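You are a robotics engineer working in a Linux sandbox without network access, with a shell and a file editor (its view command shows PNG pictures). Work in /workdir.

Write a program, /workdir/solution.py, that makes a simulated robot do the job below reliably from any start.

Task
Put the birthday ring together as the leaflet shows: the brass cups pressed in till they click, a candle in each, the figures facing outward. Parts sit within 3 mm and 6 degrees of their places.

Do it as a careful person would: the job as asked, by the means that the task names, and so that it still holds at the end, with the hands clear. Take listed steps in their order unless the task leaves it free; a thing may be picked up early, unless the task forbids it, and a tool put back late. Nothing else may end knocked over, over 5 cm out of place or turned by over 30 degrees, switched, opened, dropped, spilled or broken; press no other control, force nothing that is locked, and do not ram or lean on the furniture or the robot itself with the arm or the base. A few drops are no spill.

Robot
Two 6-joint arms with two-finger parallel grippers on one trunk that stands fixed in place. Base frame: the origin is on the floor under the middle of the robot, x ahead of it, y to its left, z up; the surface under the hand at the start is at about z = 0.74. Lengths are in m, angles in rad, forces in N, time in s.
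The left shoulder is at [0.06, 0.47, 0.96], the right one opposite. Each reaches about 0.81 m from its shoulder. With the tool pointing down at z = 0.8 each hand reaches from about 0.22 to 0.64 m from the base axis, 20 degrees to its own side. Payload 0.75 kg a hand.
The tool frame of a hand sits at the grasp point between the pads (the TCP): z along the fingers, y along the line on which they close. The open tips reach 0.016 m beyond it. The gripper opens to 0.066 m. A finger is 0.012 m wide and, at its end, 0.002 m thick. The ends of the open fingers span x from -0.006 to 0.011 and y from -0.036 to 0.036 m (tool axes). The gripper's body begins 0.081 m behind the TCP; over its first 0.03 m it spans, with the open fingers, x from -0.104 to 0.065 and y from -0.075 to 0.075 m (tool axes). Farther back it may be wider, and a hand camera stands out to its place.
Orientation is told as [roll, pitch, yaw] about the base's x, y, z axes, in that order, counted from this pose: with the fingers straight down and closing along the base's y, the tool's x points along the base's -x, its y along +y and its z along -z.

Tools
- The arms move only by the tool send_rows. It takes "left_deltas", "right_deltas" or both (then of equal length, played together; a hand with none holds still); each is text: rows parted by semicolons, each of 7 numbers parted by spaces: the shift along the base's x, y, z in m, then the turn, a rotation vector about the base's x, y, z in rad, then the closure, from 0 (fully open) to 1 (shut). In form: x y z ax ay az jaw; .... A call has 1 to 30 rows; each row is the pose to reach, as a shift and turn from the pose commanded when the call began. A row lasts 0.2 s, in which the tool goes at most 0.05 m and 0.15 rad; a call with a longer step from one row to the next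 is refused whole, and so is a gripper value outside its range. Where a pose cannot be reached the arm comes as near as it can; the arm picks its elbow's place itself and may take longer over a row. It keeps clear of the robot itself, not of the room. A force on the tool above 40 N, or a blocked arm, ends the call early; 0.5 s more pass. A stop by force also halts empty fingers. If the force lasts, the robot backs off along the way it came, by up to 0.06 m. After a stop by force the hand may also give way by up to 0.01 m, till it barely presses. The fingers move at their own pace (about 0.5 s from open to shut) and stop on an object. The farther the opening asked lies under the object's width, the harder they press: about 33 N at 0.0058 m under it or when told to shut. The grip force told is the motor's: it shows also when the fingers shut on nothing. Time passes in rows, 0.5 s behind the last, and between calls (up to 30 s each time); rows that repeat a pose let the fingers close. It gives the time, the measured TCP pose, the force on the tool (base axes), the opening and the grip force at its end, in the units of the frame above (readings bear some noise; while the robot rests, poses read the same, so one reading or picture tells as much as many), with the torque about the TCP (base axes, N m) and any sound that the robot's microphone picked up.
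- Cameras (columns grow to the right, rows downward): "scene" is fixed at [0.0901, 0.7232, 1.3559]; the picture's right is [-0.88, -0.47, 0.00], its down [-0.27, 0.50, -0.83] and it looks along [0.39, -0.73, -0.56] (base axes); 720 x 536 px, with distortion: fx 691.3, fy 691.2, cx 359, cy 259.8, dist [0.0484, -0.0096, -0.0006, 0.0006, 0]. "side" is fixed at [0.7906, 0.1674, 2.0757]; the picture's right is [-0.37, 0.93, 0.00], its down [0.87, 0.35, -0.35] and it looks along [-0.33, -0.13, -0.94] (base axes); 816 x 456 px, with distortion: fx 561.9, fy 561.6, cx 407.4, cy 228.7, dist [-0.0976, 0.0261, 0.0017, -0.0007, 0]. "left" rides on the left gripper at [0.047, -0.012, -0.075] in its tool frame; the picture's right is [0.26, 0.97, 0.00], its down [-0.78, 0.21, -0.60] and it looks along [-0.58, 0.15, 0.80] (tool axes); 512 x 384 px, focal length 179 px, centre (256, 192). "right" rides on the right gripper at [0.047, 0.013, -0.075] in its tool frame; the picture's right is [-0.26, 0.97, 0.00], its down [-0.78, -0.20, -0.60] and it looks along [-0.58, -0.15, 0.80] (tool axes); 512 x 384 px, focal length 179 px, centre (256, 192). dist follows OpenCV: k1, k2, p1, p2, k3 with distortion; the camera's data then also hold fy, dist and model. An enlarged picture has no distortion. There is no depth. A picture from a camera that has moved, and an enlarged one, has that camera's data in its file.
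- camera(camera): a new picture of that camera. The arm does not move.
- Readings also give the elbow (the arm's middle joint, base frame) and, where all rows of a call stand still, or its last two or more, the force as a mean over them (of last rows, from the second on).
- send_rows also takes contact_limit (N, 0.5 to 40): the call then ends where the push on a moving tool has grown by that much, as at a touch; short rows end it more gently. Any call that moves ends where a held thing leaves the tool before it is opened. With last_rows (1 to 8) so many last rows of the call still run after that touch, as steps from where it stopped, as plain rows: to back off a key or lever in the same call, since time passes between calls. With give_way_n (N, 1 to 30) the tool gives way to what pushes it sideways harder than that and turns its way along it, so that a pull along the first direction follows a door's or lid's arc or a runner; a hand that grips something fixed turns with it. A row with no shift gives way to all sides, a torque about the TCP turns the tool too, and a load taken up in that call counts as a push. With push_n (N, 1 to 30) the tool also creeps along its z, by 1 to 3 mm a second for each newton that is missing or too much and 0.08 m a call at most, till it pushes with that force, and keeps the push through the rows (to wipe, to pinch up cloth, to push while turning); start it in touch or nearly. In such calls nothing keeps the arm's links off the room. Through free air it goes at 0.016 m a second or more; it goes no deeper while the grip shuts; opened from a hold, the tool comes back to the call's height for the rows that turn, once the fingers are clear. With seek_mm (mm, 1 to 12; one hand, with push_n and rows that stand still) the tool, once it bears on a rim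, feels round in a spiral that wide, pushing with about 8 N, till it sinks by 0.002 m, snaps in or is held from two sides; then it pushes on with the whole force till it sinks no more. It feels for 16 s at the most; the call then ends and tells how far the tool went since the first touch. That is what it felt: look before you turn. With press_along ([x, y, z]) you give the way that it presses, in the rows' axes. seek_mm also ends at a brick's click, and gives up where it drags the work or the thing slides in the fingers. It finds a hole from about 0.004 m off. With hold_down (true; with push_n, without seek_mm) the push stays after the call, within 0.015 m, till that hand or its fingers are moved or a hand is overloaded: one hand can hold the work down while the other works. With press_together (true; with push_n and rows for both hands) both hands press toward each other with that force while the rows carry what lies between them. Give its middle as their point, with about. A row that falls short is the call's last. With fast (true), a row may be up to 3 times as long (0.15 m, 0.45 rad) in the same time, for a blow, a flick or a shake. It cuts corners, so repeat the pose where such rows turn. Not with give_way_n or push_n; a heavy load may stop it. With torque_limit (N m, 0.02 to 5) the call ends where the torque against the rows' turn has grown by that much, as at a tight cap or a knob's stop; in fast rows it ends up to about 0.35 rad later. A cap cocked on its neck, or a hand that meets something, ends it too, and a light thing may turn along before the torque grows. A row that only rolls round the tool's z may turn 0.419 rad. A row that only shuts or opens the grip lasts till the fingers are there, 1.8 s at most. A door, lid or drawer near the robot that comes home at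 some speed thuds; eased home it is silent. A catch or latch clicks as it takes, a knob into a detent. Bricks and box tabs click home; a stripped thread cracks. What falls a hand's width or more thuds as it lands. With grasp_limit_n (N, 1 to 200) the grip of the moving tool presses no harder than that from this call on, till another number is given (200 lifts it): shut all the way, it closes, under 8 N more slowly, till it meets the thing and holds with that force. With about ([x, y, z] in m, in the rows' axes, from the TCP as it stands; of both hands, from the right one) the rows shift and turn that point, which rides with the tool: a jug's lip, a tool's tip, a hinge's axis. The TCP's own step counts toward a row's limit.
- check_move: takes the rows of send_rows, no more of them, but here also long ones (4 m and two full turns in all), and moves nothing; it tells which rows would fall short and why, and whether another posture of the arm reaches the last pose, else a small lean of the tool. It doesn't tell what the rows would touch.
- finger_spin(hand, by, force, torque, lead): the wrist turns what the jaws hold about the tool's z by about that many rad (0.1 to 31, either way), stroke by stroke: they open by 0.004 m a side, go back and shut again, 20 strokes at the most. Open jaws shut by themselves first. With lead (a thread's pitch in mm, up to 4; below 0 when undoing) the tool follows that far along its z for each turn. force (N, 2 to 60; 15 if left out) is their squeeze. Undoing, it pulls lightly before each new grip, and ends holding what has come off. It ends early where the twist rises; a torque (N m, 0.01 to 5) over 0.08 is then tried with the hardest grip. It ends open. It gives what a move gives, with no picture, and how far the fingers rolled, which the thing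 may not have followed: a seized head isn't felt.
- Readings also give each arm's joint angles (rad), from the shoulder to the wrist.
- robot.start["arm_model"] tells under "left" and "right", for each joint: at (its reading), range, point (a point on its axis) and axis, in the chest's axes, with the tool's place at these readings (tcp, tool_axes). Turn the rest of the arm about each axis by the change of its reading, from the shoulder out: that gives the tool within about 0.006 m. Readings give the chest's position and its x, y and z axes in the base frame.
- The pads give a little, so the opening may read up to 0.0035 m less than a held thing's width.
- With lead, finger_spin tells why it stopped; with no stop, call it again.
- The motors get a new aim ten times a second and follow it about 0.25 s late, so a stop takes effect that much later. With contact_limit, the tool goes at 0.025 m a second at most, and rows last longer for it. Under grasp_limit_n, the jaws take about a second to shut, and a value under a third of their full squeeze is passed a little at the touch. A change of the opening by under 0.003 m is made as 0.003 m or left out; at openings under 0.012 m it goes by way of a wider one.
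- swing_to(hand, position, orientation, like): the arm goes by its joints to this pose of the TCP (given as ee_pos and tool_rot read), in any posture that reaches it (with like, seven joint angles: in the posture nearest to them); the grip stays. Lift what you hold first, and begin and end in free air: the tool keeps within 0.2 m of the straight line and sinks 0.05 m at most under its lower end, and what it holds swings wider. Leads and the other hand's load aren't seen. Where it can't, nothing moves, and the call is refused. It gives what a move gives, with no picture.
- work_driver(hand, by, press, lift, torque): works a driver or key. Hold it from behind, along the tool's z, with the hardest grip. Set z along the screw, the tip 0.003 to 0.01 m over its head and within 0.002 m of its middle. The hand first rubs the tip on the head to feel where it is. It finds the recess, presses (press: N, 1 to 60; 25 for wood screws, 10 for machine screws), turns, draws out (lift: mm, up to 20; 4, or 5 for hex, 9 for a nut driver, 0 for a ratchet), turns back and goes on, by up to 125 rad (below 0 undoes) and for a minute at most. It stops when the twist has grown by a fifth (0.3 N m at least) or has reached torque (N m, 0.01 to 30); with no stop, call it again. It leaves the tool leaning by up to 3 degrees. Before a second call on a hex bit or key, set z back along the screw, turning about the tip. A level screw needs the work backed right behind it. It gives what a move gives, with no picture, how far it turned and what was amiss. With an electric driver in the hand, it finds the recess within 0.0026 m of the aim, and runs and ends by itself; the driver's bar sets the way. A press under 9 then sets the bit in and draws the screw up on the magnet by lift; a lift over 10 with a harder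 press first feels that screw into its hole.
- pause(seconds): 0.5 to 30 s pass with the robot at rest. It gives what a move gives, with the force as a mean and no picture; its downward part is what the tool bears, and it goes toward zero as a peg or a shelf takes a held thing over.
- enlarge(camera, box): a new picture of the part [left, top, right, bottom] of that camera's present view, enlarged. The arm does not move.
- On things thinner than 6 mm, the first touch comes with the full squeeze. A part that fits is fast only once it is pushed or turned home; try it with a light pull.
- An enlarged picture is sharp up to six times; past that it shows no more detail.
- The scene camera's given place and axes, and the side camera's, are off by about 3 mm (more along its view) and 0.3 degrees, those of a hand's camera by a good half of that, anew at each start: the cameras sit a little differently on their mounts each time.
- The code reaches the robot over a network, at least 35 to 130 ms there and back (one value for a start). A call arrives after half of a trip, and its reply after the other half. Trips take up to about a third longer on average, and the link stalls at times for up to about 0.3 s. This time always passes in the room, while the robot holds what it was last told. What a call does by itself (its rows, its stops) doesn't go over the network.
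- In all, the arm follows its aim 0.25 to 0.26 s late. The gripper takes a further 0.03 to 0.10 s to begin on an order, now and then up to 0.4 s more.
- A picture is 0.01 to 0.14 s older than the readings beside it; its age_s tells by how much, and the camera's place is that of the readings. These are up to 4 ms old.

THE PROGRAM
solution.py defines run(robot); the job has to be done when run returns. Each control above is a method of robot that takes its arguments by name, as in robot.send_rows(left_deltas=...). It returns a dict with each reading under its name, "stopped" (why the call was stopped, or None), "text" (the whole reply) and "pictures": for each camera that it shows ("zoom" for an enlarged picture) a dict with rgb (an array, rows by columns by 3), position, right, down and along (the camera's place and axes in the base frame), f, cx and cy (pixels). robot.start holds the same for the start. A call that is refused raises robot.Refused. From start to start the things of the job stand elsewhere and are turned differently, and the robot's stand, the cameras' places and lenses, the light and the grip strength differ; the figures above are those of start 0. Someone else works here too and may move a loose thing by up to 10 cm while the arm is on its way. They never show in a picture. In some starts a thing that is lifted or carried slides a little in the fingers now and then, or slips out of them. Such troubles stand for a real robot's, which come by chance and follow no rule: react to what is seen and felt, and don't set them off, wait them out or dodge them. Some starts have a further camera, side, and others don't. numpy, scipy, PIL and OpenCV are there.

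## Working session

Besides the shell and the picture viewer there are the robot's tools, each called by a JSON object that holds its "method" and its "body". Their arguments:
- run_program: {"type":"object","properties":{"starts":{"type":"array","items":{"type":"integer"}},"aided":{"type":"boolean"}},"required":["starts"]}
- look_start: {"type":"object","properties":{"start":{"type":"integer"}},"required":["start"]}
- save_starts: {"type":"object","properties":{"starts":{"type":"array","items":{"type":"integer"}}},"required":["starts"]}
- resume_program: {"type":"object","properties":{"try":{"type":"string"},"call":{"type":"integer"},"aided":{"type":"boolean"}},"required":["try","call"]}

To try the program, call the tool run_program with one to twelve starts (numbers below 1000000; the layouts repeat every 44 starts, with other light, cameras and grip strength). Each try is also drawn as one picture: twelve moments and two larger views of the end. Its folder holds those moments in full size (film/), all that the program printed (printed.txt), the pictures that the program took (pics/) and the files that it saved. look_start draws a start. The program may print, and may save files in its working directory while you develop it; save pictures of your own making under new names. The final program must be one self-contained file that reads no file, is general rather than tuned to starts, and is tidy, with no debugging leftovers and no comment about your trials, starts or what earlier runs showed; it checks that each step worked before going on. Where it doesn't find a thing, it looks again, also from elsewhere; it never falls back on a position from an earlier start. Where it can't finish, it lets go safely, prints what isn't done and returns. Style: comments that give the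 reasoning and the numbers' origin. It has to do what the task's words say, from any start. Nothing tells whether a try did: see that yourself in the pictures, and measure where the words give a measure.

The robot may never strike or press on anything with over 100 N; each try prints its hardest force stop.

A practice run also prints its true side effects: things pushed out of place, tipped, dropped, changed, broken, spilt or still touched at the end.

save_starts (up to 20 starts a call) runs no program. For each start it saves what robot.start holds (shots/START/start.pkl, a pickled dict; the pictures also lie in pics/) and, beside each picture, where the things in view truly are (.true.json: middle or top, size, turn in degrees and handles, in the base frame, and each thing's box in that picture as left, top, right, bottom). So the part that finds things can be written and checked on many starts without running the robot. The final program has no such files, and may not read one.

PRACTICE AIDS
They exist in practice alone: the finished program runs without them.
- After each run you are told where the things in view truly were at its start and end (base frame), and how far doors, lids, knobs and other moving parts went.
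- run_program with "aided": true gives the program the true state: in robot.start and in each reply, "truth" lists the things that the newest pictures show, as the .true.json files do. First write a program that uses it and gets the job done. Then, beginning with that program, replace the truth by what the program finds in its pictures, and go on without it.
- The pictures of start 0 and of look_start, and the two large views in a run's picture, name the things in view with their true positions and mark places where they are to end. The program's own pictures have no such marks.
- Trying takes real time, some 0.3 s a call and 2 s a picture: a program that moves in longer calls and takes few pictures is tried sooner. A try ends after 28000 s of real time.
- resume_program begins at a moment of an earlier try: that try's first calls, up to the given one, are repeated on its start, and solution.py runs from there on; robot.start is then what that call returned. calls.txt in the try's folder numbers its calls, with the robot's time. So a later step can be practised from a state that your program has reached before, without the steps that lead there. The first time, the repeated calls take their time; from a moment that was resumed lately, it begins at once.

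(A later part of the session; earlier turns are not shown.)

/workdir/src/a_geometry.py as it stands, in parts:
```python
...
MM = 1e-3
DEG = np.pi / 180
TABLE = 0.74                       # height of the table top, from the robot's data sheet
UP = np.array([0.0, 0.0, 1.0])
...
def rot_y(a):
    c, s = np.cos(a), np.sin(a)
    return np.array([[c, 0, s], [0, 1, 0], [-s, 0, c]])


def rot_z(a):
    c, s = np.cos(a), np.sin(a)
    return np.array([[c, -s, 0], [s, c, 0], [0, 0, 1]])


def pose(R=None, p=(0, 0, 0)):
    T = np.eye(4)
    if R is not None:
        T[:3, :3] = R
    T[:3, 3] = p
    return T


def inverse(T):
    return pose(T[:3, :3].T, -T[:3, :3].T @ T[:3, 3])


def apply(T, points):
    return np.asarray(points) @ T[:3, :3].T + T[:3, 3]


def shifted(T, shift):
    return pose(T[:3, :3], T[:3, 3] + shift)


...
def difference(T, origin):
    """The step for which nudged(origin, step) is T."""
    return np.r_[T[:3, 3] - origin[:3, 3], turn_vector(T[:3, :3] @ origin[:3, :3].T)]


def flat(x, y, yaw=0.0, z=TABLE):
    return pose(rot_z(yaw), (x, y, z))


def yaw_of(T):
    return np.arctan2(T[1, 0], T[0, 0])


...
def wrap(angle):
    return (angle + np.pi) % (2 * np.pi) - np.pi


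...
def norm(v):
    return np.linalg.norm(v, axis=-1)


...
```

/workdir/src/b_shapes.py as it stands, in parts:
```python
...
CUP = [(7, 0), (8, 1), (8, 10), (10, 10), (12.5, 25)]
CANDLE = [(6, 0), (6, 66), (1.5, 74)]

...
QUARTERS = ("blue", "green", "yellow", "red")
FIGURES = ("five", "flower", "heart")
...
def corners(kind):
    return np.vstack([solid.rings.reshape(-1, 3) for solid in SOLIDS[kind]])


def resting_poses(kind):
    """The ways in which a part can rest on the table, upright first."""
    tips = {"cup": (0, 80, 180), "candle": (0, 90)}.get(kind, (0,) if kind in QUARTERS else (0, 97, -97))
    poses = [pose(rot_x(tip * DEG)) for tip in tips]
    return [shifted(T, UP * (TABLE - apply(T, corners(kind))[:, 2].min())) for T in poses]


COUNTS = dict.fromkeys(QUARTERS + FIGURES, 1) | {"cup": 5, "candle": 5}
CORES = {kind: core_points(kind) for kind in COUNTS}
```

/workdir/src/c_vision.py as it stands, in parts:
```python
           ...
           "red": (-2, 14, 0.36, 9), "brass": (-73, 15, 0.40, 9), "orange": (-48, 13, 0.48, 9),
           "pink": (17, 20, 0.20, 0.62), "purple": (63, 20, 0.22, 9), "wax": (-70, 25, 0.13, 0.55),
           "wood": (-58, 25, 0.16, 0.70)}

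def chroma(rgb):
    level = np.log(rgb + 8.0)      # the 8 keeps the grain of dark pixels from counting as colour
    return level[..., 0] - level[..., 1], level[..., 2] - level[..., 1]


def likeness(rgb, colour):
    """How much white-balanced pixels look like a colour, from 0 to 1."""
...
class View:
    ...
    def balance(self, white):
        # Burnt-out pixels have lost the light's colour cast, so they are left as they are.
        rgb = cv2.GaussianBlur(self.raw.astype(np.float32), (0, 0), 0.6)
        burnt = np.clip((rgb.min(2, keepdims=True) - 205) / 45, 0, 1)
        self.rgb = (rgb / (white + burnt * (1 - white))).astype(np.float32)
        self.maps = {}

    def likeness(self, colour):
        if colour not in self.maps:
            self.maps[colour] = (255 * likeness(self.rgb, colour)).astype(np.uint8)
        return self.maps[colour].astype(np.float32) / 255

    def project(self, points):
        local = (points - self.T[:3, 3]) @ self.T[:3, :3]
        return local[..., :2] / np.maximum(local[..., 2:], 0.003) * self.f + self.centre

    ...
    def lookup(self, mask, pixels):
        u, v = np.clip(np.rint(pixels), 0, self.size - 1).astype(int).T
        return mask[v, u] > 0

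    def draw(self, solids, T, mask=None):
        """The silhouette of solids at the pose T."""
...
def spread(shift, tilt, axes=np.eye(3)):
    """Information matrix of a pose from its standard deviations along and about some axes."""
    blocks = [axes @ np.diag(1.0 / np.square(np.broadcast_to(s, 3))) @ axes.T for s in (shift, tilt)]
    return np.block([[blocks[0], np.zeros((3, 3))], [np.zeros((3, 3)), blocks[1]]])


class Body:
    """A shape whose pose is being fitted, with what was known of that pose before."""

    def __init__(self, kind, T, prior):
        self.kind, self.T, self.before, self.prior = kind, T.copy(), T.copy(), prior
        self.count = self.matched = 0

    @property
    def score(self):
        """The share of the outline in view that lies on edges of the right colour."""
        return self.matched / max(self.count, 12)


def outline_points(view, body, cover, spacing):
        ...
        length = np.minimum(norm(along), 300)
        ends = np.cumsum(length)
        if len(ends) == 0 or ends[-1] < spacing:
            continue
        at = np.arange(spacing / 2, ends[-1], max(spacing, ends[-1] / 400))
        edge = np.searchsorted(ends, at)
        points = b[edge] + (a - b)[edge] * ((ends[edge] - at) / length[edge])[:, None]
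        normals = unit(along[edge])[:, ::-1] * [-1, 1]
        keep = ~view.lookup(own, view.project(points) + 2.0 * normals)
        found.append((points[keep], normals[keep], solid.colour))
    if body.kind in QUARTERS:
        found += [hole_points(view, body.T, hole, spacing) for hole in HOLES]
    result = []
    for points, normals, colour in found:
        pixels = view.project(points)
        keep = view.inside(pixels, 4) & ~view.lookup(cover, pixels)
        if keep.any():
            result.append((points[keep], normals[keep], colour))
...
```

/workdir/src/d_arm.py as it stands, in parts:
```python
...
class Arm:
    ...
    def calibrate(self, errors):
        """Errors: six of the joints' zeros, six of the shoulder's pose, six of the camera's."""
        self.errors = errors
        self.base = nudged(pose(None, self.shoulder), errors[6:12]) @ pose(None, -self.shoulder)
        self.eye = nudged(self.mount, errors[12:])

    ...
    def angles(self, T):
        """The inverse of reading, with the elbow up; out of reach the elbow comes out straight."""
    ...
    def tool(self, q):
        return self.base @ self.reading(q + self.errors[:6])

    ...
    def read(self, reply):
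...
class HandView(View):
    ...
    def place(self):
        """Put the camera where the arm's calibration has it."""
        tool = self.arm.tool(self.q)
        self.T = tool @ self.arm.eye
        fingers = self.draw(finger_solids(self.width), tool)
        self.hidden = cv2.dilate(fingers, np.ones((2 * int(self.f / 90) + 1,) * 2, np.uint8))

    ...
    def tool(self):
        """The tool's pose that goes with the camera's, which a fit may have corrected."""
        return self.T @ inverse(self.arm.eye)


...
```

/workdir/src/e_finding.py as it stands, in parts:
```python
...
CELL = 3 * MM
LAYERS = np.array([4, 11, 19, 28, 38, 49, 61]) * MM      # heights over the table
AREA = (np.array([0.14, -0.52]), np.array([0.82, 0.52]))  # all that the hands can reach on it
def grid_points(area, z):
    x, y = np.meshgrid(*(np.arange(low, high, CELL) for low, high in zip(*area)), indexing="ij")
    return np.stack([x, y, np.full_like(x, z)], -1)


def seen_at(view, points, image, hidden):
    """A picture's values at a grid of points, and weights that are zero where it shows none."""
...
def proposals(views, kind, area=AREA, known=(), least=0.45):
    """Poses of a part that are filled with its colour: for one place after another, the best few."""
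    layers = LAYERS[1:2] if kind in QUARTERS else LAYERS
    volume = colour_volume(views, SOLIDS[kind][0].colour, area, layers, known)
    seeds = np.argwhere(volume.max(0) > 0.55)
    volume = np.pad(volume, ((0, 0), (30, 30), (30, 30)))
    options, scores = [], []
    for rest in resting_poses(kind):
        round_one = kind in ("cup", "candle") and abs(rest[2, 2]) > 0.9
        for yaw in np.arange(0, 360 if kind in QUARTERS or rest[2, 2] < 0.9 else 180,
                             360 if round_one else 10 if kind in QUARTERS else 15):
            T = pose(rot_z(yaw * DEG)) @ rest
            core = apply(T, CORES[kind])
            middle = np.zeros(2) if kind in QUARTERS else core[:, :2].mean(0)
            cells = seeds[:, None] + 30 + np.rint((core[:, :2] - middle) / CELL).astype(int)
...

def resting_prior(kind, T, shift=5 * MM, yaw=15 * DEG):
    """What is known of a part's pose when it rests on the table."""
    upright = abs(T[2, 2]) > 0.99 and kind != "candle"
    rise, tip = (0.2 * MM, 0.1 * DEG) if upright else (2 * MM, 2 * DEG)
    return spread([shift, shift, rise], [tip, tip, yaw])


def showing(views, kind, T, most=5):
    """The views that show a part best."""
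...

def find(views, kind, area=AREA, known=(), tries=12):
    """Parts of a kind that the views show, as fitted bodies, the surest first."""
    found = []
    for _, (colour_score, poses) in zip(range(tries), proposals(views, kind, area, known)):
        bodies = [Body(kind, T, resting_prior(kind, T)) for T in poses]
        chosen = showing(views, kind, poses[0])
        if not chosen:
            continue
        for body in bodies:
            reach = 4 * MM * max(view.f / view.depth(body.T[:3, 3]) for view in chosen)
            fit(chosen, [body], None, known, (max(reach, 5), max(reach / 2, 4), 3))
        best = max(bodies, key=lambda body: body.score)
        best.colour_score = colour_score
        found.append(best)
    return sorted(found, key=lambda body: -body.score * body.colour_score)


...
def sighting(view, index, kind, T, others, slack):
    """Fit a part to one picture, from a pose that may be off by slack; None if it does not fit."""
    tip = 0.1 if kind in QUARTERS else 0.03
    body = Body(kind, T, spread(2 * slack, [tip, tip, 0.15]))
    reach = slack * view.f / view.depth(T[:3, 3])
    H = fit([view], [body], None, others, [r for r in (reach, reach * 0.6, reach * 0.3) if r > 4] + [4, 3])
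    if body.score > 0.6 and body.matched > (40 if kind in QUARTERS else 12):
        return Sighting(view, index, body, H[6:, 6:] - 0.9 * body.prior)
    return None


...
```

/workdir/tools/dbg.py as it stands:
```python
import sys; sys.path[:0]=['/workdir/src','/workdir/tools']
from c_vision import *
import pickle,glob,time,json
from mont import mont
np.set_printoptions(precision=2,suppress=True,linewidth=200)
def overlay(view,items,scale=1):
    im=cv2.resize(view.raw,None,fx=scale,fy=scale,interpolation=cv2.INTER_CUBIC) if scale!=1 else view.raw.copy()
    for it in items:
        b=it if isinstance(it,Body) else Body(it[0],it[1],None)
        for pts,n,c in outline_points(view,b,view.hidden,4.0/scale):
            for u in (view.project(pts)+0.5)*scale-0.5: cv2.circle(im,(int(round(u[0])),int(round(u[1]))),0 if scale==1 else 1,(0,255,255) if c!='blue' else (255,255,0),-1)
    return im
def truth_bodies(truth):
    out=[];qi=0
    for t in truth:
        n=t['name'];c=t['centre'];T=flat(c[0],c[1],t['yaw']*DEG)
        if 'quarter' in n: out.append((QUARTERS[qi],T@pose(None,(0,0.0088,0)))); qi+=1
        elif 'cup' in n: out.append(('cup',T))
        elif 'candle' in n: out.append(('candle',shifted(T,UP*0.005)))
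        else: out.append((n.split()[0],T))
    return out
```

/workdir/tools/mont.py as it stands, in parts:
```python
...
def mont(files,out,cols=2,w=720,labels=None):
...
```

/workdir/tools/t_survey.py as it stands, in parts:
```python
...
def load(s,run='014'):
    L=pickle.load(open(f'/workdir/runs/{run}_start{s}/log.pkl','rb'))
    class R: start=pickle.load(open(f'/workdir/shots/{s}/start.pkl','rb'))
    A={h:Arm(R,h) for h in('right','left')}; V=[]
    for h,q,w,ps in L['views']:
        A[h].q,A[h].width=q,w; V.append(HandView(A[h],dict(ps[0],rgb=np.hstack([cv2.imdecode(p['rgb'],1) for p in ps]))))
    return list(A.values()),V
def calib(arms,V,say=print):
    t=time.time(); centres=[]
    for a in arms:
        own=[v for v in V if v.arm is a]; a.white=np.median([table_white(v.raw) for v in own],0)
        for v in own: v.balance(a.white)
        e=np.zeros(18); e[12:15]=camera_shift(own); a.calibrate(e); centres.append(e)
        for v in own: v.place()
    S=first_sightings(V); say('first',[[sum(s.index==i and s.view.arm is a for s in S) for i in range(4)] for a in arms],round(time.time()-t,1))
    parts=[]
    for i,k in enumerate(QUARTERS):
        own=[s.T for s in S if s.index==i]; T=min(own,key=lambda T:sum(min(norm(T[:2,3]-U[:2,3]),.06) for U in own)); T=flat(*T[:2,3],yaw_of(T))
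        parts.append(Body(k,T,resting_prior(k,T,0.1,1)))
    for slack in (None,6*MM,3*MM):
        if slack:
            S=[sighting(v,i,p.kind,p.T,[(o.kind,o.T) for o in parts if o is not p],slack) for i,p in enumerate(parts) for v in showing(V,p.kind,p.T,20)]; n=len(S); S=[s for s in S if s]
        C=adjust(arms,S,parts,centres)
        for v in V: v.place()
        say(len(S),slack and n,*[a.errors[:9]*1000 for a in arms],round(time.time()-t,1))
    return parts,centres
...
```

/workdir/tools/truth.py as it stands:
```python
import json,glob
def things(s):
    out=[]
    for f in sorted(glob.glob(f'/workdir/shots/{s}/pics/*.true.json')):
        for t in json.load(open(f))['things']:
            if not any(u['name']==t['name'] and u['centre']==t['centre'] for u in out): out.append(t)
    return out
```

```bash
cd /workdir/tools && cat > t_find.py <<'EOF'
from t_survey import *
np.set_printoptions(precision=1)
for s in map(int,sys.argv[1:]):
    arms,V=load(s); parts,c=calib(arms,V,lambda *a:0); TB=truth_bodies(things(s)); t=time.time()
    G=parts[0].T@inverse(TB[0][1])
    A=np.array([T[:2,3] for k,T in TB[:4]]);B=np.array([p.T[:2,3] for p in parts]); a,b=A-A.mean(0),B-B.mean(0); w=np.arctan2((a[:,0]*b[:,1]-a[:,1]*b[:,0]).sum(),(a*b).sum()); G=pose(rot_z(w),np.r_[B.mean(0)-rot_z(w)[:2,:2]@A.mean(0),0])
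    known=[(p.kind,p.T) for p in parts]; print('START',s)
    for k in ('five','heart','flower','cup','candle'):
        F=find(V,k,known=known); o=[]
        for b in F[:COUNTS[k]+2]:
            d=min(((norm((G@T)[:2,3]-b.T[:2,3]),wrap(2*(yaw_of(G@T)-yaw_of(b.T)))/2) for kk,T in TB if kk==k))
            o.append(f"[{b.colour_score:.2f} {b.score:.2f} "+(f"d{d[0]*1000:.1f}"+(f" y{d[1]/DEG:.0f}" if k in FIGURES else '') if d[0]<.01 else f"@{b.T[0,3]:.2f},{b.T[1,3]:.2f}")+(' L' if b.T[2,2]<.9 else '')+"]")
        print(' ',k,len(F),*o); known+=[(k,b.T) for b in F[:COUNTS[k]]]
    print('  time',round(time.time()-t,1))
EOF
python t_find.py 0 10 24; python - <<'EOF'
from t_survey import *
D=pickle.load(open('/workdir/calib.pkl','rb')); np.set_printoptions(precision=1)
for s in (0,7,29):
    arms,V=load(s); parts,c=calib(arms,V,lambda *a:0)
    for a in arms:
        E=np.array([difference(a.tool(a.angles(r['T']))@a.eye,r['true']) for r in D[s,a.name] if r['sc']>.8])*1000
        print(s,a.name,len(E),E.mean(0),E.std(0))
EOF
```

```text
START 0
  five 1 [0.99 0.84 d0.4 y-1]
  heart 2 [0.99 0.75 d0.6 y2] [0.50 0.11 @0.33,-0.16]
  flower 3 [0.98 0.96 d1.7 y2] [0.50 0.20 @0.55,0.46] [0.64 0.11 @0.54,-0.34 L]
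  cup 12 [0.97 0.99 d0.6] [0.97 0.99 d0.8] [0.98 0.96 @0.40,-0.27] [0.95 0.95 d0.4] [0.95 0.62 @0.61,-0.51 L] [0.95 0.51 @0.50,-0.49 L] [0.93 0.42 @0.27,-0.25 L]
  candle 12 [0.99 0.63 d1.4] [0.99 0.56 d1.2] [0.99 0.38 d2.8] [0.99 0.37 @0.57,-0.11 L] [0.99 0.32 @0.57,0.36 L] [0.99 0.30 @0.57,-0.13 L] [0.99 0.27 @0.53,0.38 L]
  time 10.0
START 10
  five 1 [0.99 0.74 d0.3 y-0]
  heart 3 [0.95 0.59 d2.5 y1] [0.53 0.24 @0.71,-0.26] [0.70 0.17 @0.73,-0.30 L]
  flower 2 [0.96 0.95 @0.42,-0.27 L] [0.55 0.19 @0.55,0.47]
  cup 12 [0.99 0.99 d0.5] [0.98 0.96 d0.8] [0.97 0.88 @0.35,-0.19] [0.92 0.90 d1.0] [0.92 0.85 d1.8] [0.94 0.59 @0.50,-0.49 L] [0.95 0.58 @0.61,-0.52 L]
  candle 12 [0.99 0.66 d0.9] [0.99 0.65 d0.8] [0.99 0.58 d1.4] [0.99 0.58 d4.4] [0.99 0.52 d0.9] [0.99 0.33 @0.57,-0.15 L] [0.99 0.32 @0.47,-0.23 L]
  time 9.2
START 24
  five 1 [1.00 0.68 d0.8 y-4]
  heart 3 [0.99 0.75 @0.55,-0.27 L] [0.63 0.17 @0.56,-0.29] [0.48 0.16 @0.55,-0.32 L]
  flower 2 [0.99 0.84 d1.2 y-2] [0.61 0.15 @0.51,-0.16 L]
  cup 12 [0.98 0.98 d0.8] [0.99 0.96 d0.9] [0.91 0.91 @0.35,-0.32] [0.98 0.83 d1.2] [0.93 0.82 d1.4] [0.99 0.42 @0.62,0.37 L] [0.98 0.36 @0.60,0.35]
  candle 12 [0.99 0.59 d0.8] [0.99 0.58 d1.2] [0.99 0.54 d0.5] [0.99 0.52 d1.2] [0.99 0.44 @0.62,-0.35 L] [0.99 0.39 @0.54,-0.33 L] [0.99 0.38 @0.51,-0.25 L]
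  time 9.6
0 right 49 [-0.2 -1.9 -2.6  3.9 -4.8  2.7] [1.4 1.  0.9 3.  4.4 2.1]
0 left 50 [-0.3 -1.9 -0.9  1.9 -1.1  2.1] [0.8 1.  0.9 4.2 3.4 2. ]
7 right 50 [-7.3 -0.7 -2.6  3.1 -4.6  2.6] [0.6 0.9 0.9 2.4 2.6 2.3]
7 left 50 [-5.8 -0.6 -0.8  1.2  1.   1.4] [1.  0.8 0.7 2.4 4.3 1.4]
29 right 50 [ 3.2 -2.  -1.8  2.9 -0.9 -7.3] [1.6 1.3 1.  5.9 5.  2. ]
29 left 50 [  6.1  -1.6  -1.7  -0.2  -2.5 -10.6] [1.7 1.  0.7 2.8 5.5 1.4]
```

```bash
cd /workdir/tools && cat > t_col.py <<'EOF'
from t_survey import *
np.set_printoptions(precision=2)
def gauge(parts,TB):
    A=np.array([T[:2,3] for k,T in TB[:4]]);B=np.array([p.T[:2,3] for p in parts]); a,b=A-A.mean(0),B-B.mean(0); w=np.arctan2((a[:,0]*b[:,1]-a[:,1]*b[:,0]).sum(),(a*b).sum()); return pose(rot_z(w),np.r_[B.mean(0)-rot_z(w)[:2,:2]@A.mean(0),0])
if __name__=='__main__':
 for s in (0,1,7,8,10,18,24,29,37,41):
    arms,V=load(s); parts,c=calib(arms,V,lambda *a:0); TB=truth_bodies(things(s)); G=gauge(parts,TB)
    pickle.dump(([a.errors for a in arms],[a.white for a in arms],[p.T for p in parts],G,c),open(f'/tmp/cal{s}.pkl','wb'))
    C=[G@T for k,T in TB if k=='candle']; o=[]
    P={'wax':np.vstack([apply(T,CORES['candle'][3:]) for T in C]),'wood':np.array([(A[:3,3]+B[:3,3])/2+[dx,0,0.008] for A,B in zip(C,C[1:]) for dx in(-.008,0,.008)]),'brass':np.vstack([apply(G@T,CORES['cup']) for k,T in TB if k=='cup'])}
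    for n,p in P.items():
        X=[]
        for v in V:
            if v.arm is arms[0]:
                rgb,w=seen_at(v,p[None],v.rgb,v.hidden); X.append(rgb[0][w[0]>.1])
        a,b=chroma(np.vstack(X)); o.append(f"{n} {np.percentile(np.arctan2(b,a)/DEG,[10,50,90]).round().astype(int)} {np.percentile(np.hypot(a,b),[10,50,90])}")
    print(s,*o,arms[0].white)
EOF
python t_col.py
```

```text
0 wax [-74 -72 -69] [0.24 0.26 0.3 ] wood [-58 -56 -53] [0.36 0.39 0.42] brass [-78 -73 -66] [0.69 0.92 1.57] [1.11 1.   0.9 ]
1 wax [-74 -71 -69] [0.22 0.24 0.27] wood [-57 -56 -52] [0.36 0.38 0.45] brass [-76 -73 -69] [0.67 0.95 1.71] [1.05 1.   0.96]
7 wax [-73 -70 -68] [0.23 0.25 0.29] wood [-58 -57 -53] [0.37 0.39 0.44] brass [-78 -72 -64] [0.59 1.07 1.6 ] [1.07 1.01 0.92]
8 wax [-75 -73 -70] [0.23 0.25 0.3 ] wood [-58 -57 -52] [0.36 0.38 0.4 ] brass [-79 -72 -64] [0.6  0.87 1.53] [1.04 1.01 0.95]
10 wax [-74 -72 -69] [0.23 0.25 0.29] wood [-58 -57 -54] [0.36 0.38 0.47] brass [-75 -73 -69] [0.8  1.41 1.82] [1.13 1.   0.88]
18 wax [-73 -71 -69] [0.23 0.26 0.3 ] wood [-57 -56 -53] [0.34 0.37 0.42] brass [-77 -73 -68] [0.66 0.92 1.62] [1.04 1.02 0.95]
24 wax [-72 -69 -67] [0.23 0.25 0.29] wood [-58 -56 -52] [0.36 0.38 0.42] brass [-75 -72 -68] [0.78 1.34 1.7 ] [1.01 1.01 0.98]
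29 wax [-74 -72 -69] [0.22 0.24 0.27] wood [-57 -56 -53] [0.36 0.37 0.45] brass [-76 -73 -68] [0.73 1.13 1.66] [1.03 1.01 0.97]
37 wax [-75 -73 -70] [0.22 0.24 0.27] wood [-58 -56 -53] [0.37 0.38 0.5 ] brass [-81 -73 -65] [0.53 0.87 1.55] [1.06 1.01 0.93]
41 wax [-76 -74 -71] [0.23 0.25 0.29] wood [-56 -53 -48] [0.25 0.33 0.36] brass [-89 -73 -65] [0.39 0.88 1.61] [1.05 1.02 0.93]
```

```bash
cd /workdir && python - <<'EOF'
s=open('src/c_vision.py').read()
s=s.replace('''"wax": (-70, 25, 0.13, 0.55),
           "wood": (-58, 25, 0.16, 0.70)}''','''"wax": (-72, 11, 0.14, 0.42),
           "wood": (-58, 22, 0.16, 0.70)}''')
open('src/c_vision.py','w').write(s)
s=open('src/e_finding.py').read()
a=s.index('    options, scores = [], []'); b=s.index('def resting_prior')
s=s[:a]+'''    options, ways, scores = [], [], []
    for way, rest in enumerate(resting_poses(kind)):
        standing = abs(rest[2, 2]) > 0.9 and kind not in QUARTERS
        for yaw in range(0, 360 if not standing else 180 if kind in FIGURES else 1, 10):
            T = pose(rot_z(yaw * DEG)) @ rest
            core = apply(T, CORES[kind])
            middle = np.zeros(2) if kind in QUARTERS else core[:, :2].mean(0)
            cells = seeds[:, None] + 30 + np.rint((core[:, :2] - middle) / CELL).astype(int)
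            layer = np.abs(core[:, 2:] - TABLE - layers).argmin(1)
            scores.append(volume[layer, cells[..., 0], cells[..., 1]].mean(1))
            options.append(shifted(T, np.r_[-middle, 0]))
            ways.append(way)
    scores = np.array(scores)
    apart = 70 * MM if kind in QUARTERS else 30 * MM if kind in FIGURES else 20 * MM
    while scores.size and scores.max() > least:
        near = norm(seeds - seeds[scores.max(0).argmax()]) * CELL < apart
        best, chosen = scores[:, near].max(1), []
        for i in np.argsort(-best):
            alike = [options[j] for j in chosen if ways[j] == ways[i]]
            if (best[i] > 0.75 * best.max() and len(alike) < 2
                    and all(norm(difference(options[i], T)[3:]) > 35 * DEG for T in alike)):
                chosen.append(i)
        # Where a pose fits over a patch of cells, the patch's middle is taken.
        places = [area[0] + seeds[near][scores[i, near] > best[i] - 0.03].mean(0) * CELL for i in chosen]
        yield best.max(), [shifted(options[i], np.r_[place, 0]) for i, place in zip(chosen, places)]
        scores[:, near] = 0


'''+s[b:]
s=s.replace('known=(), tries=12','known=(), tries=30')
open('src/e_finding.py','w').write(s)
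EOF
cd tools && cat >> t_survey.py <<'EOF'
def loadcal(s):
    arms,V=load(s); E,W,P,G,c=pickle.load(open(f'/tmp/cal{s}.pkl','rb'))
    for a,e,w in zip(arms,E,W): a.calibrate(e); a.white=w
    for v in V: v.balance(v.arm.white); v.place()
    return arms,V,list(zip(QUARTERS,P)),[(k,G@T) for k,T in truth_bodies(things(s))]
EOF
cat > t_find.py <<'EOF'
from t_survey import *
np.set_printoptions(precision=1)
ims=[]
for s in map(int,sys.argv[1:]):
    arms,V,known,TB=loadcal(s); t=time.time(); print('START',s,end=' ')
    for k in ('five','heart','flower','cup','candle'):
        F=find(V,k,known=known); o=[]
        for b in F[:COUNTS[k]+1]:
            d=min(((norm(T[:2,3]-b.T[:2,3]),wrap(2*(yaw_of(T)-yaw_of(b.T)))/2) for kk,T in TB if kk==k))
            o.append(f"[{b.colour_score*100:.0f} {b.score*100:.0f} "+(f"d{d[0]*1000:.0f}"+(f" y{d[1]/DEG:.0f}" if k in FIGURES else '') if d[0]<.01 else f"@{b.T[0,3]:.2f},{b.T[1,3]:.2f}")+(' L' if b.T[2,2]<.9 else '')+"]")
        print(' ',k,len(F),*o,end='\n' if k in('flower','cup','candle') else ''); known+=[(k,b.T) for b in F[:COUNTS[k]]]
    print('  time',round(time.time()-t,1))
    for v in showing(V,'candle',known[-1][1],2):
        u=v.project(known[-1][1][:3,3]+UP*.04).astype(int); u=np.clip(u,[130,90],v.size-[130,90])*3; ims.append(overlay(v,known[-5:],3)[u[1]-270:u[1]+270,u[0]-390:u[0]+390])
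mont(ims[:4],'/tmp/a.png',2,600)
EOF
rm -f /tmp/a.png; python t_find.py 0 8 41
```

```text
START 0   five 1 [100 85 d0 y-1]  heart 1 [99 74 d1 y2]  flower 3 [98 96 d2 y1] [50 21 @0.56,0.44 L]
  cup 18 [97 98 d1] [97 98 d1] [98 97 @0.40,-0.27] [95 95 d0] [93 80 d1] [95 69 @0.51,-0.50 L]
  candle 9 [98 64 d1] [98 63 d2] [98 59 d1] [98 58 d2] [98 56 d3] [50 21 @0.59,-0.14]
  time 8.6
START 8   five 2 [99 79 d1 y-0] [69 28 @0.16,-0.04 L]  heart 1 [99 85 d1 y1]  flower 1 [99 92 d0 y-0]
  cup 19 [96 96 @0.34,-0.17] [97 92 d1] [95 92 d0] [93 93 d1] [92 81 d3] [97 62 @0.51,0.51 L]
  candle 14 [97 72 d3] [97 63 d1] [98 62 d2] [95 62 d1] [96 61 d1] [48 32 @0.71,-0.54 L]
  time 8.6
START 41   five 1 [100 72 d0 y1]  heart 1 [100 86 d1 y0]  flower 1 [99 85 d0 y-2]
  cup 21 [98 92 d1] [97 92 @0.37,-0.22] [91 94 d1] [93 85 d1] [89 73 d1] [96 55 @0.62,-0.42 L]
  candle 17 [98 54 d3] [98 53 d3] [95 51 d4] [92 51 d2] [98 45 d2] [65 46 @0.71,-0.19]
  time 8.7
```

View /tmp/a.png

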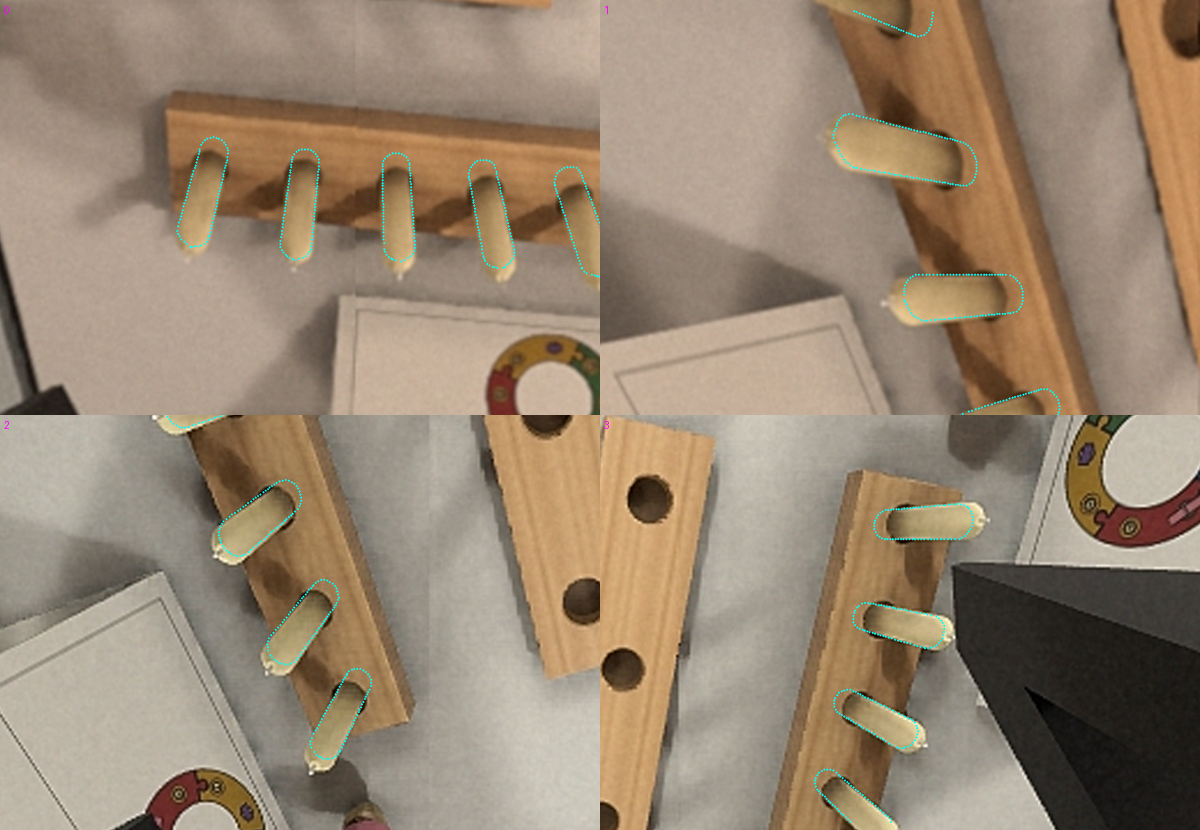

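```bash
cd /workdir
python - <<'EOF'
s=open('src/c_vision.py').read()
s=s.replace('''    """A shape whose pose is being fitted, with what was known of that pose before."""

    def __init__(self, kind, T, prior):
        self.kind, self.T, self.before, self.prior = kind, T.copy(), T.copy(), prior
''','''    """A shape whose pose is being fitted, with what was known of that pose before.

    Sunk is the length of its foot that may be hidden in a hole.
    """

    def __init__(self, kind, T, prior, sunk=-1.0):
        self.kind, self.T, self.before, self.prior, self.sunk = kind, T.copy(), T.copy(), prior, sunk
''')
s=s.replace('''        keep = ~view.lookup(own, view.project(points) + 2.0 * normals)
''','''        keep = (~view.lookup(own, view.project(points) + 2.0 * normals)
                & ((points - body.T[:3, 3]) @ body.T[:3, 2] > body.sunk))
''')
open('src/c_vision.py','w').write(s)
s=open('src/b_shapes.py').read()
s=s.replace("CANDLE = [(6, 0), (6, 66), (1.5, 74)]","CANDLE = [(6, 0), (6, 68), (1.5, 75)]")
s=s.replace('''    return [shifted(T, UP * (TABLE - apply(T, corners(kind))[:, 2].min())) for T in poses]
''','''    poses = [shifted(T, UP * (TABLE - apply(T, corners(kind))[:, 2].min())) for T in poses]
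    if kind == "candle":
        poses[0][2, 3] += 4 * MM   # in its rack a candle stands 5 mm over the table
    return poses
''')
open('src/b_shapes.py','w').write(s)
s=open('src/e_finding.py').read()
s=s.replace('''def resting_prior(kind, T, shift=5 * MM, yaw=15 * DEG):
    """What is known of a part's pose when it rests on the table."""
    upright = abs(T[2, 2]) > 0.99 and kind != "candle"
    rise, tip = (0.2 * MM, 0.1 * DEG) if upright else (2 * MM, 2 * DEG)
    return spread([shift, shift, rise], [tip, tip, yaw])
''','''def resting_body(kind, T, shift=5 * MM, yaw=15 * DEG):
    """A body for a part that rests on the table, where only a candle has room to lean."""
    standing = abs(T[2, 2]) > 0.9
    rise, tip = (0.2 * MM, 0.1 * DEG) if standing and kind != "candle" else (2 * MM, 2 * DEG)
    sunk = 15 * MM if standing and kind == "candle" else -1.0
    return Body(kind, T, spread([shift, shift, rise], [tip, tip, yaw]), sunk)
''')
s=s.replace("[Body(kind, T, resting_prior(kind, T)) for T in poses]","[resting_body(kind, T) for T in poses]")
s=s.replace("body = Body(kind, T, spread(2 * slack, [tip, tip, 0.15]))","body = Body(kind, T, spread(2 * slack, [tip, tip, 0.15]), resting_body(kind, T).sunk)")
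open('src/e_finding.py','w').write(s)
s=open('tools/t_survey.py').read()
s=s.replace("Body(k,T,resting_prior(k,T,0.1,1))","resting_body(k,T,0.1,1)")
open('tools/t_survey.py','w').write(s)
EOF
cd tools && rm -f /tmp/a.png && cat > t_leaf.py <<'EOF'
from t_survey import *
from scipy.optimize import minimize
np.set_printoptions(precision=3)
def plane(x,y,yaw,lean): return pose(rot_z(yaw)@rot_y(lean)@np.array([[0,0,-1],[-1,0,0],[0,1,0.]]),(x,y,TABLE))
def rectify(v,T,u0,u1,h,res):
    u,w=np.meshgrid(np.arange(u0,u1,res),np.arange(h,0,-res)); return seen_at(v,apply(T,np.stack([u,w,0*u],-1)),v.rgb,v.hidden)
ims=[]
for s in (0,10,18,37):
    arms,V,known,TB=loadcal(s); W=[V[i] for i in(8,17,3,5,14,7,16)]
    def cost(p,res=.003):
        R=[rectify(v,plane(p[0],0,p[1],p[2]),-.15,.15,.2,res) for v in W]; G=[]
        for im,w in R: g=np.log(im+10); g=g-cv2.GaussianBlur(g,(0,0),4); G.append(g*(w>0)[...,None])
        S=sum(G); return -((S**2).sum()-sum((g**2).sum() for g in G))/sum((g**2).sum() for g in G)
    p=min(([x,0,l] for x in np.arange(.55,.75,.008) for l in(.3,.4,.5)),key=lambda p:cost(p,.006))
    o=minimize(cost,p,method='Nelder-Mead',options=dict(initial_simplex=p+np.vstack([np.zeros(3),np.diag([.005,.03,.04])]),xatol=5e-4,fatol=1e-3)); p=o.x; print(s,p,o.fun)
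    R=[rectify(v,plane(p[0],0,p[1],p[2]),-.36,.36,.34,.001) for v in W]
    im=sum(i*(w**2)[...,None] for i,w in R)/(sum(w**2 for i,w in R)[...,None]+1e-9); im=np.clip(im,0,255).astype(np.uint8)
    for u in range(10,720,50): im[::4,u]=(255,0,0); cv2.putText(im,str(u-360),(u+1,10),0,.35,(255,0,255))
    for w in range(40,340,50): im[w,::4]=(255,0,0)
    ims.append(im)
mont(ims,'/tmp/a.png',2,720)
EOF
python t_leaf.py
```

```text
0 [ 0.627 -0.001  0.535] -2.0338826179504395
10 [0.63  0.075 0.532] -2.279287099838257
18 [0.679 0.06  0.519] -2.0659596920013428
37 [0.583 0.01  0.512] -1.9359252452850342
```

View /tmp/a.png

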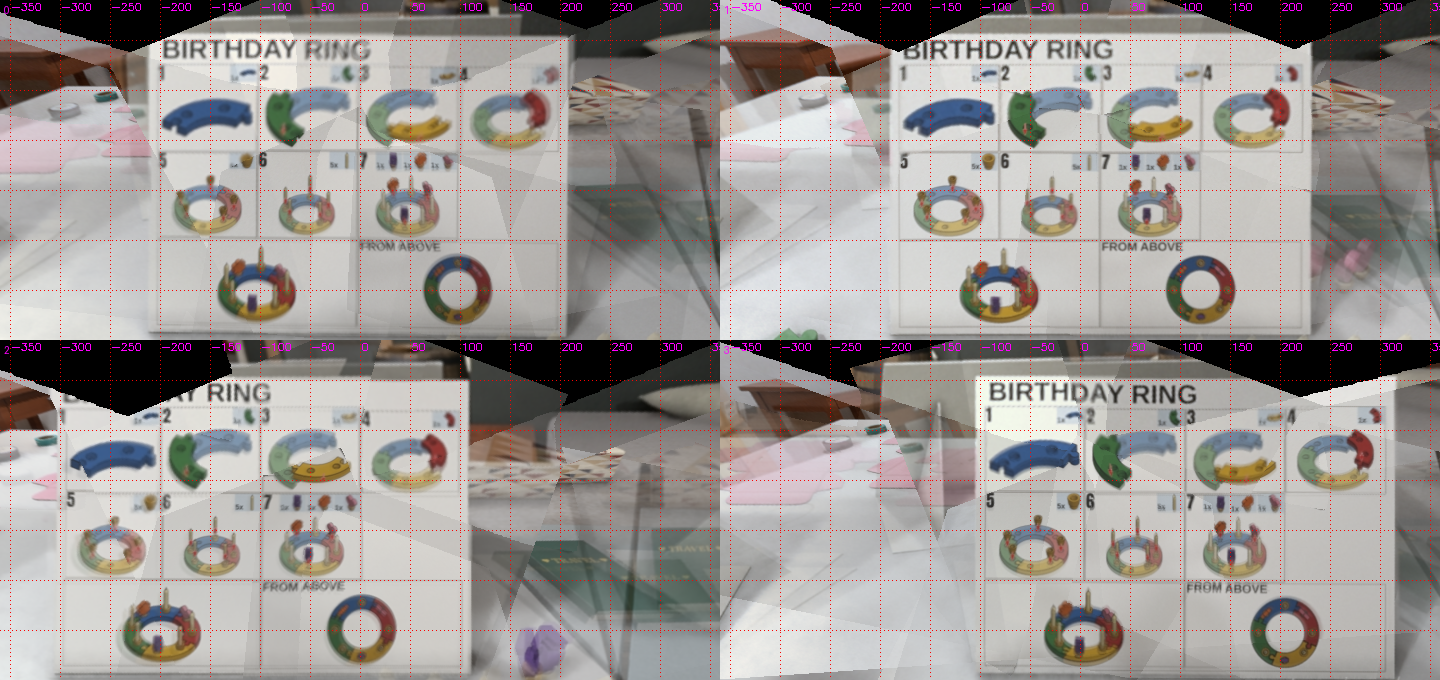

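```bash
cd /workdir
cat > src/f_table.py <<'EOF'
from e_finding import *


# ---------------------------------------------------------------- what else is on the table

LEAFLET_SIZE = np.array([420, 305]) * MM     # A3 on a stand that leans back by 30 degrees
LEAFLET_AXES = rot_y(30 * DEG) @ np.array([[0, 0, -1], [-1, 0, 0], [0, 1, 0.0]])
# Patches of plain colour in its drawings: mm right of its middle and up from the table.
LEAFLET_SPOTS = {"blue": [(-178, 222), (-153, 232), (-130, 230), (88, 76), (101, 78)],
                 "green": [(-81, 228), (-74, 208), (71, 48), (76, 35), (-135, 45)],
                 "yellow": [(45, 206), (75, 211), (88, 25), (112, 28), (-100, 23)],
                 "red": [(175, 240), (181, 222), (124, 58), (118, 70), (-70, 52)]}


def find_leaflet(views):
    """The leaflet's pose (x right, y up its face, z out of it), or None if no view shows it."""
    def match(places):
        score = 0.0
        for colour, spots in LEAFLET_SPOTS.items():
            x, y, z = (np.array(spots) * MM @ LEAFLET_AXES[:, :2].T).T
            c, s = np.cos(places[:, 2:]), np.sin(places[:, 2:])
            points = np.stack([places[:, :1] + c * x - s * y, places[:, 1:2] + s * x + c * y,
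                               TABLE + z + 0 * c], -1)
            seen = [seen_at(view, points, view.likeness(colour), view.hidden) for view in views]
            score += (sum(like * weight for like, weight in seen)
                      / (sum(weight for _, weight in seen) + 0.02)).mean(1)
        return score / len(LEAFLET_SPOTS)

    place, span = np.array([0.65, 0.0, 0.0]), np.array([0.15, 0.3, 12 * DEG])
    for steps in (np.array([8 * MM, 8 * MM, 4 * DEG]), np.array([2 * MM, 2 * MM, 0.7 * DEG])):
        axes = [np.arange(-reach, reach + step / 2, step) for reach, step in zip(span, steps)]
        places = place + np.stack(np.meshgrid(*axes), -1).reshape(-1, 3)
        score = match(places)
        place, span = places[score > 0.95 * score.max()].mean(0), 1.5 * steps
    return flat(*place) @ pose(LEAFLET_AXES) if score.max() > 0.4 else None


def bareness(view):
    """How much each pixel looks like the bare table: pale, and not much darker than in a shadow."""
    light = view.rgb.mean(2)
    pale = np.clip((0.20 - np.hypot(*chroma(view.rgb))) / 0.08, 0, 1)
    usual = np.percentile(light[(pale > 0.5) & (view.hidden == 0)], 70) if pale.any() else 255
    return (pale * np.clip((light / usual - 0.22) / 0.1, 0, 1)).astype(np.float32)


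class Table:
    """Where the table top is bare, and how high the racks and other people's things stand on it."""

    def __init__(self, views, parts):
        self.leaflet = find_leaflet(views)
        self.cells = grid_points(AREA, TABLE)[..., :2]
        points = np.concatenate([grid_points(AREA, TABLE + z) for z in LAYERS])
        total = weights = 0.0
        for view in views:
            hidden = view.hidden.copy()
            for kind, T in parts:
                hidden |= cv2.dilate(view.draw(SOLIDS[kind], T), np.ones((7, 7), np.uint8))
            bare, weight = seen_at(view, points, bareness(view), hidden)
            total, weights = total + bare * np.sqrt(weight), weights + np.sqrt(weight)
        share = ((total + 0.01) / (weights + 0.01)).reshape(len(LAYERS), *self.cells.shape[:2])

        # The floor shows along the map's near border; thin dark lines, like the joint to the
        # next table, must not tie other things to it.
        covered = share[0] < 0.6
        labels, _ = ndimage.label(ndimage.binary_opening(np.pad(covered, 2, "edge"), np.ones((4, 4)))[2:-2, 2:-2])
        floor = np.isin(labels, labels[0][labels[0] > 0])
        # Space is empty where some of the views see the table through it.
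        filled = np.logical_and.accumulate(np.r_[[covered], share[1:] < 0.15]) & ~floor
        layers = filled.sum(0) * ndimage.binary_opening(filled[0], np.ones((2, 2)))
        self.heights = np.r_[0, LAYERS[1:], 0.25][layers]      # past the top layer nothing is known
        seen = weights.reshape(share.shape)[0] > 0.05
        under_parts = np.zeros_like(covered)
        for kind, T in parts:
            for x, y, radius, _ in columns(kind, T):
                under_parts |= norm(self.cells - [x, y]) < radius + 12 * MM
        self.bare = ((~covered & seen) | (under_parts & (layers == 0))) & ~floor
        if self.leaflet is not None:
            behind = leaflet_distance(self.leaflet, grid_points(AREA, TABLE + 5 * MM)) < 3 * MM
            self.bare &= ~behind
            self.heights[behind] = 0
        self.room = ndimage.distance_transform_edt(np.pad(self.bare, 1))[1:-1, 1:-1] * CELL
        rim = self.heights > ndimage.minimum_filter(self.heights, 3)
        rim[::2, ::2] |= self.heights[::2, ::2] > 0
        self.columns = np.c_[self.cells[rim], np.full(rim.sum(), CELL / 2), TABLE + self.heights[rim]]

    def room_at(self, places):
        """The radius of the bare patch round each of these places."""
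        index = np.clip(np.rint((places - AREA[0]) / CELL).astype(int), 0, np.array(self.room.shape) - 1)
        return self.room[index[..., 0], index[..., 1]]


def leaflet_distance(leaflet, points):
    """Distance from the leaflet and from the space behind it that its stand takes up."""
    u, v, out = np.moveaxis(apply(inverse(leaflet), points), -1, 0)
    beyond = np.maximum([np.abs(u) - LEAFLET_SIZE[0] / 2, v - LEAFLET_SIZE[1], out], 0)
    return np.sqrt((beyond ** 2).sum(0))


def columns(kind, T):
    """A part as upright cylinders that contain it: rows of x, y, radius and top."""
    if kind in QUARTERS:
        angle = np.linspace(-42, 42, 13) * DEG
        spine = np.vstack([np.c_[r * np.sin(angle), r * np.cos(angle) - 82, 0 * angle + 18]
                           for r in (69, 82, 95)] + [[64.3, -30.4, 18]])
        return np.insert(apply(T, spine * MM), 2, 9.5 * MM, axis=1)
    if kind in FIGURES and T[2, 2] > 0.9:
        half, top = corners(kind).max(0)[::2]
        spine = apply(T, [(x, 0, top) for x in np.linspace(-1, 1, 5) * (half - 5 * MM)] + [(0, 0, 17 * MM)])
        return np.insert(spine, 2, [7 * MM] * 5 + [11 * MM], axis=1)
    if abs(T[2, 2]) > 0.9:
        radius, top = corners(kind).max(0)[::2]
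        ends = apply(T, np.outer([0, 0.5, 1], UP * top))
        return np.c_[ends[:, :2], [radius] * 3, np.maximum(ends[:, 2], ends[[0, 0, 2], 2])]
    # A lying part is covered by thin columns over its corners and its core.
    points = apply(T, np.vstack([corners(kind), CORES[kind]]))
    cells = np.unique(np.rint(points[:, :2] / (5 * MM)), axis=0) * 5 * MM
    return np.c_[cells, np.tile([6 * MM if kind == "candle" else 4 * MM, points[:, 2].max()], (len(cells), 1))]
EOF
cd tools && rm -f /tmp/a.png && cat > t_table.py <<'EOF'
from t_survey import *
from f_table import *
import os
np.set_printoptions(precision=3)
def picture(tb,known):
    im=np.zeros(tb.bare.shape+(3,),np.uint8); im[tb.bare]=200; h=tb.heights
    im[h>0]=np.c_[np.clip(h[h>0]*4000,0,255),0*h[h>0]+60,255-np.clip(h[h>0]*4000,0,255)]; im[h>.1]=(255,0,255)
    im=cv2.resize(im,None,fx=2,fy=2,interpolation=0)
    for k,T in known:
        for x,y,r,t in columns(k,T): c=((np.array([x,y])-AREA[0])/CELL*2+.5); cv2.circle(im,(int(c[1]),int(c[0])),int(r/CELL*2),(0,140,0),1)
    return im[::-1,::-1].copy()
if __name__=='__main__':
  ims=[]
  for s in map(int,sys.argv[1:]):
    arms,V,known,TB=loadcal(s)
    if os.path.exists(f'/tmp/known{s}.pkl'): known=pickle.load(open(f'/tmp/known{s}.pkl','rb'))
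    else:
        for k in ('five','heart','flower','cup','candle'):
            F=find(V,k,known=known); known+=[(k,b.T) for b in F[:COUNTS[k]]]; print(k,[(int(b.colour_score*100),int(b.score*100)) for b in F[COUNTS[k]-1:COUNTS[k]+1]],end=' ')
        pickle.dump(known,open(f'/tmp/known{s}.pkl','wb'))
    t=time.time(); tb=Table(V,known); print(s,tb.leaflet[:2,3],round(np.arctan2(tb.leaflet[0,0],-tb.leaflet[1,0]),3),len(tb.columns),round(time.time()-t,1)); ims.append(picture(tb,known)); pickle.dump(tb,open(f'/tmp/table{s}.pkl','wb'))
  mont(ims,'/tmp/a.png',3,520)
EOF
python t_table.py 0 8 10 18 24 41
```

```text
five [(99, 85)] heart [(99, 73)] flower [(98, 96), (49, 21)] cup [(93, 80), (95, 69)] candle [(98, 78), (51, 22)] 0 [ 0.631 -0.001] -0.008 3222 2.4
five [(99, 78), (69, 28)] heart [(98, 85)] flower [(99, 92)] cup [(91, 81), (97, 61)] candle [(96, 87), (62, 19)] 8 [0.578 0.08 ] 0.016 3437 2.4
five [(99, 73)] heart [(95, 39), (69, 10)] flower [(96, 58), (54, 21)] cup [(92, 84), (94, 56)] candle [(96, 78), (50, 23)] 10 [ 0.635 -0.025] 0.086 3345 2.5
five [(99, 56)] heart [(99, 71)] flower [(98, 78)] cup [(95, 82), (94, 56)] candle [(98, 47), (47, 34)] 18 [0.673 0.096] 0.07 2593 2.4
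five [(99, 68)] heart [(98, 87), (45, 12)] flower [(98, 86), (57, 13)] cup [(93, 82), (99, 40)] candle [(99, 77), (45, 38)] 24 [ 0.687 -0.087] 0.014 2744 2.7
five [(99, 71)] heart [(99, 86)] flower [(98, 85)] cup [(89, 72), (95, 55)] candle [(98, 60), (64, 39)] 41 [0.631 0.204] 0.014 3438 2.4
```

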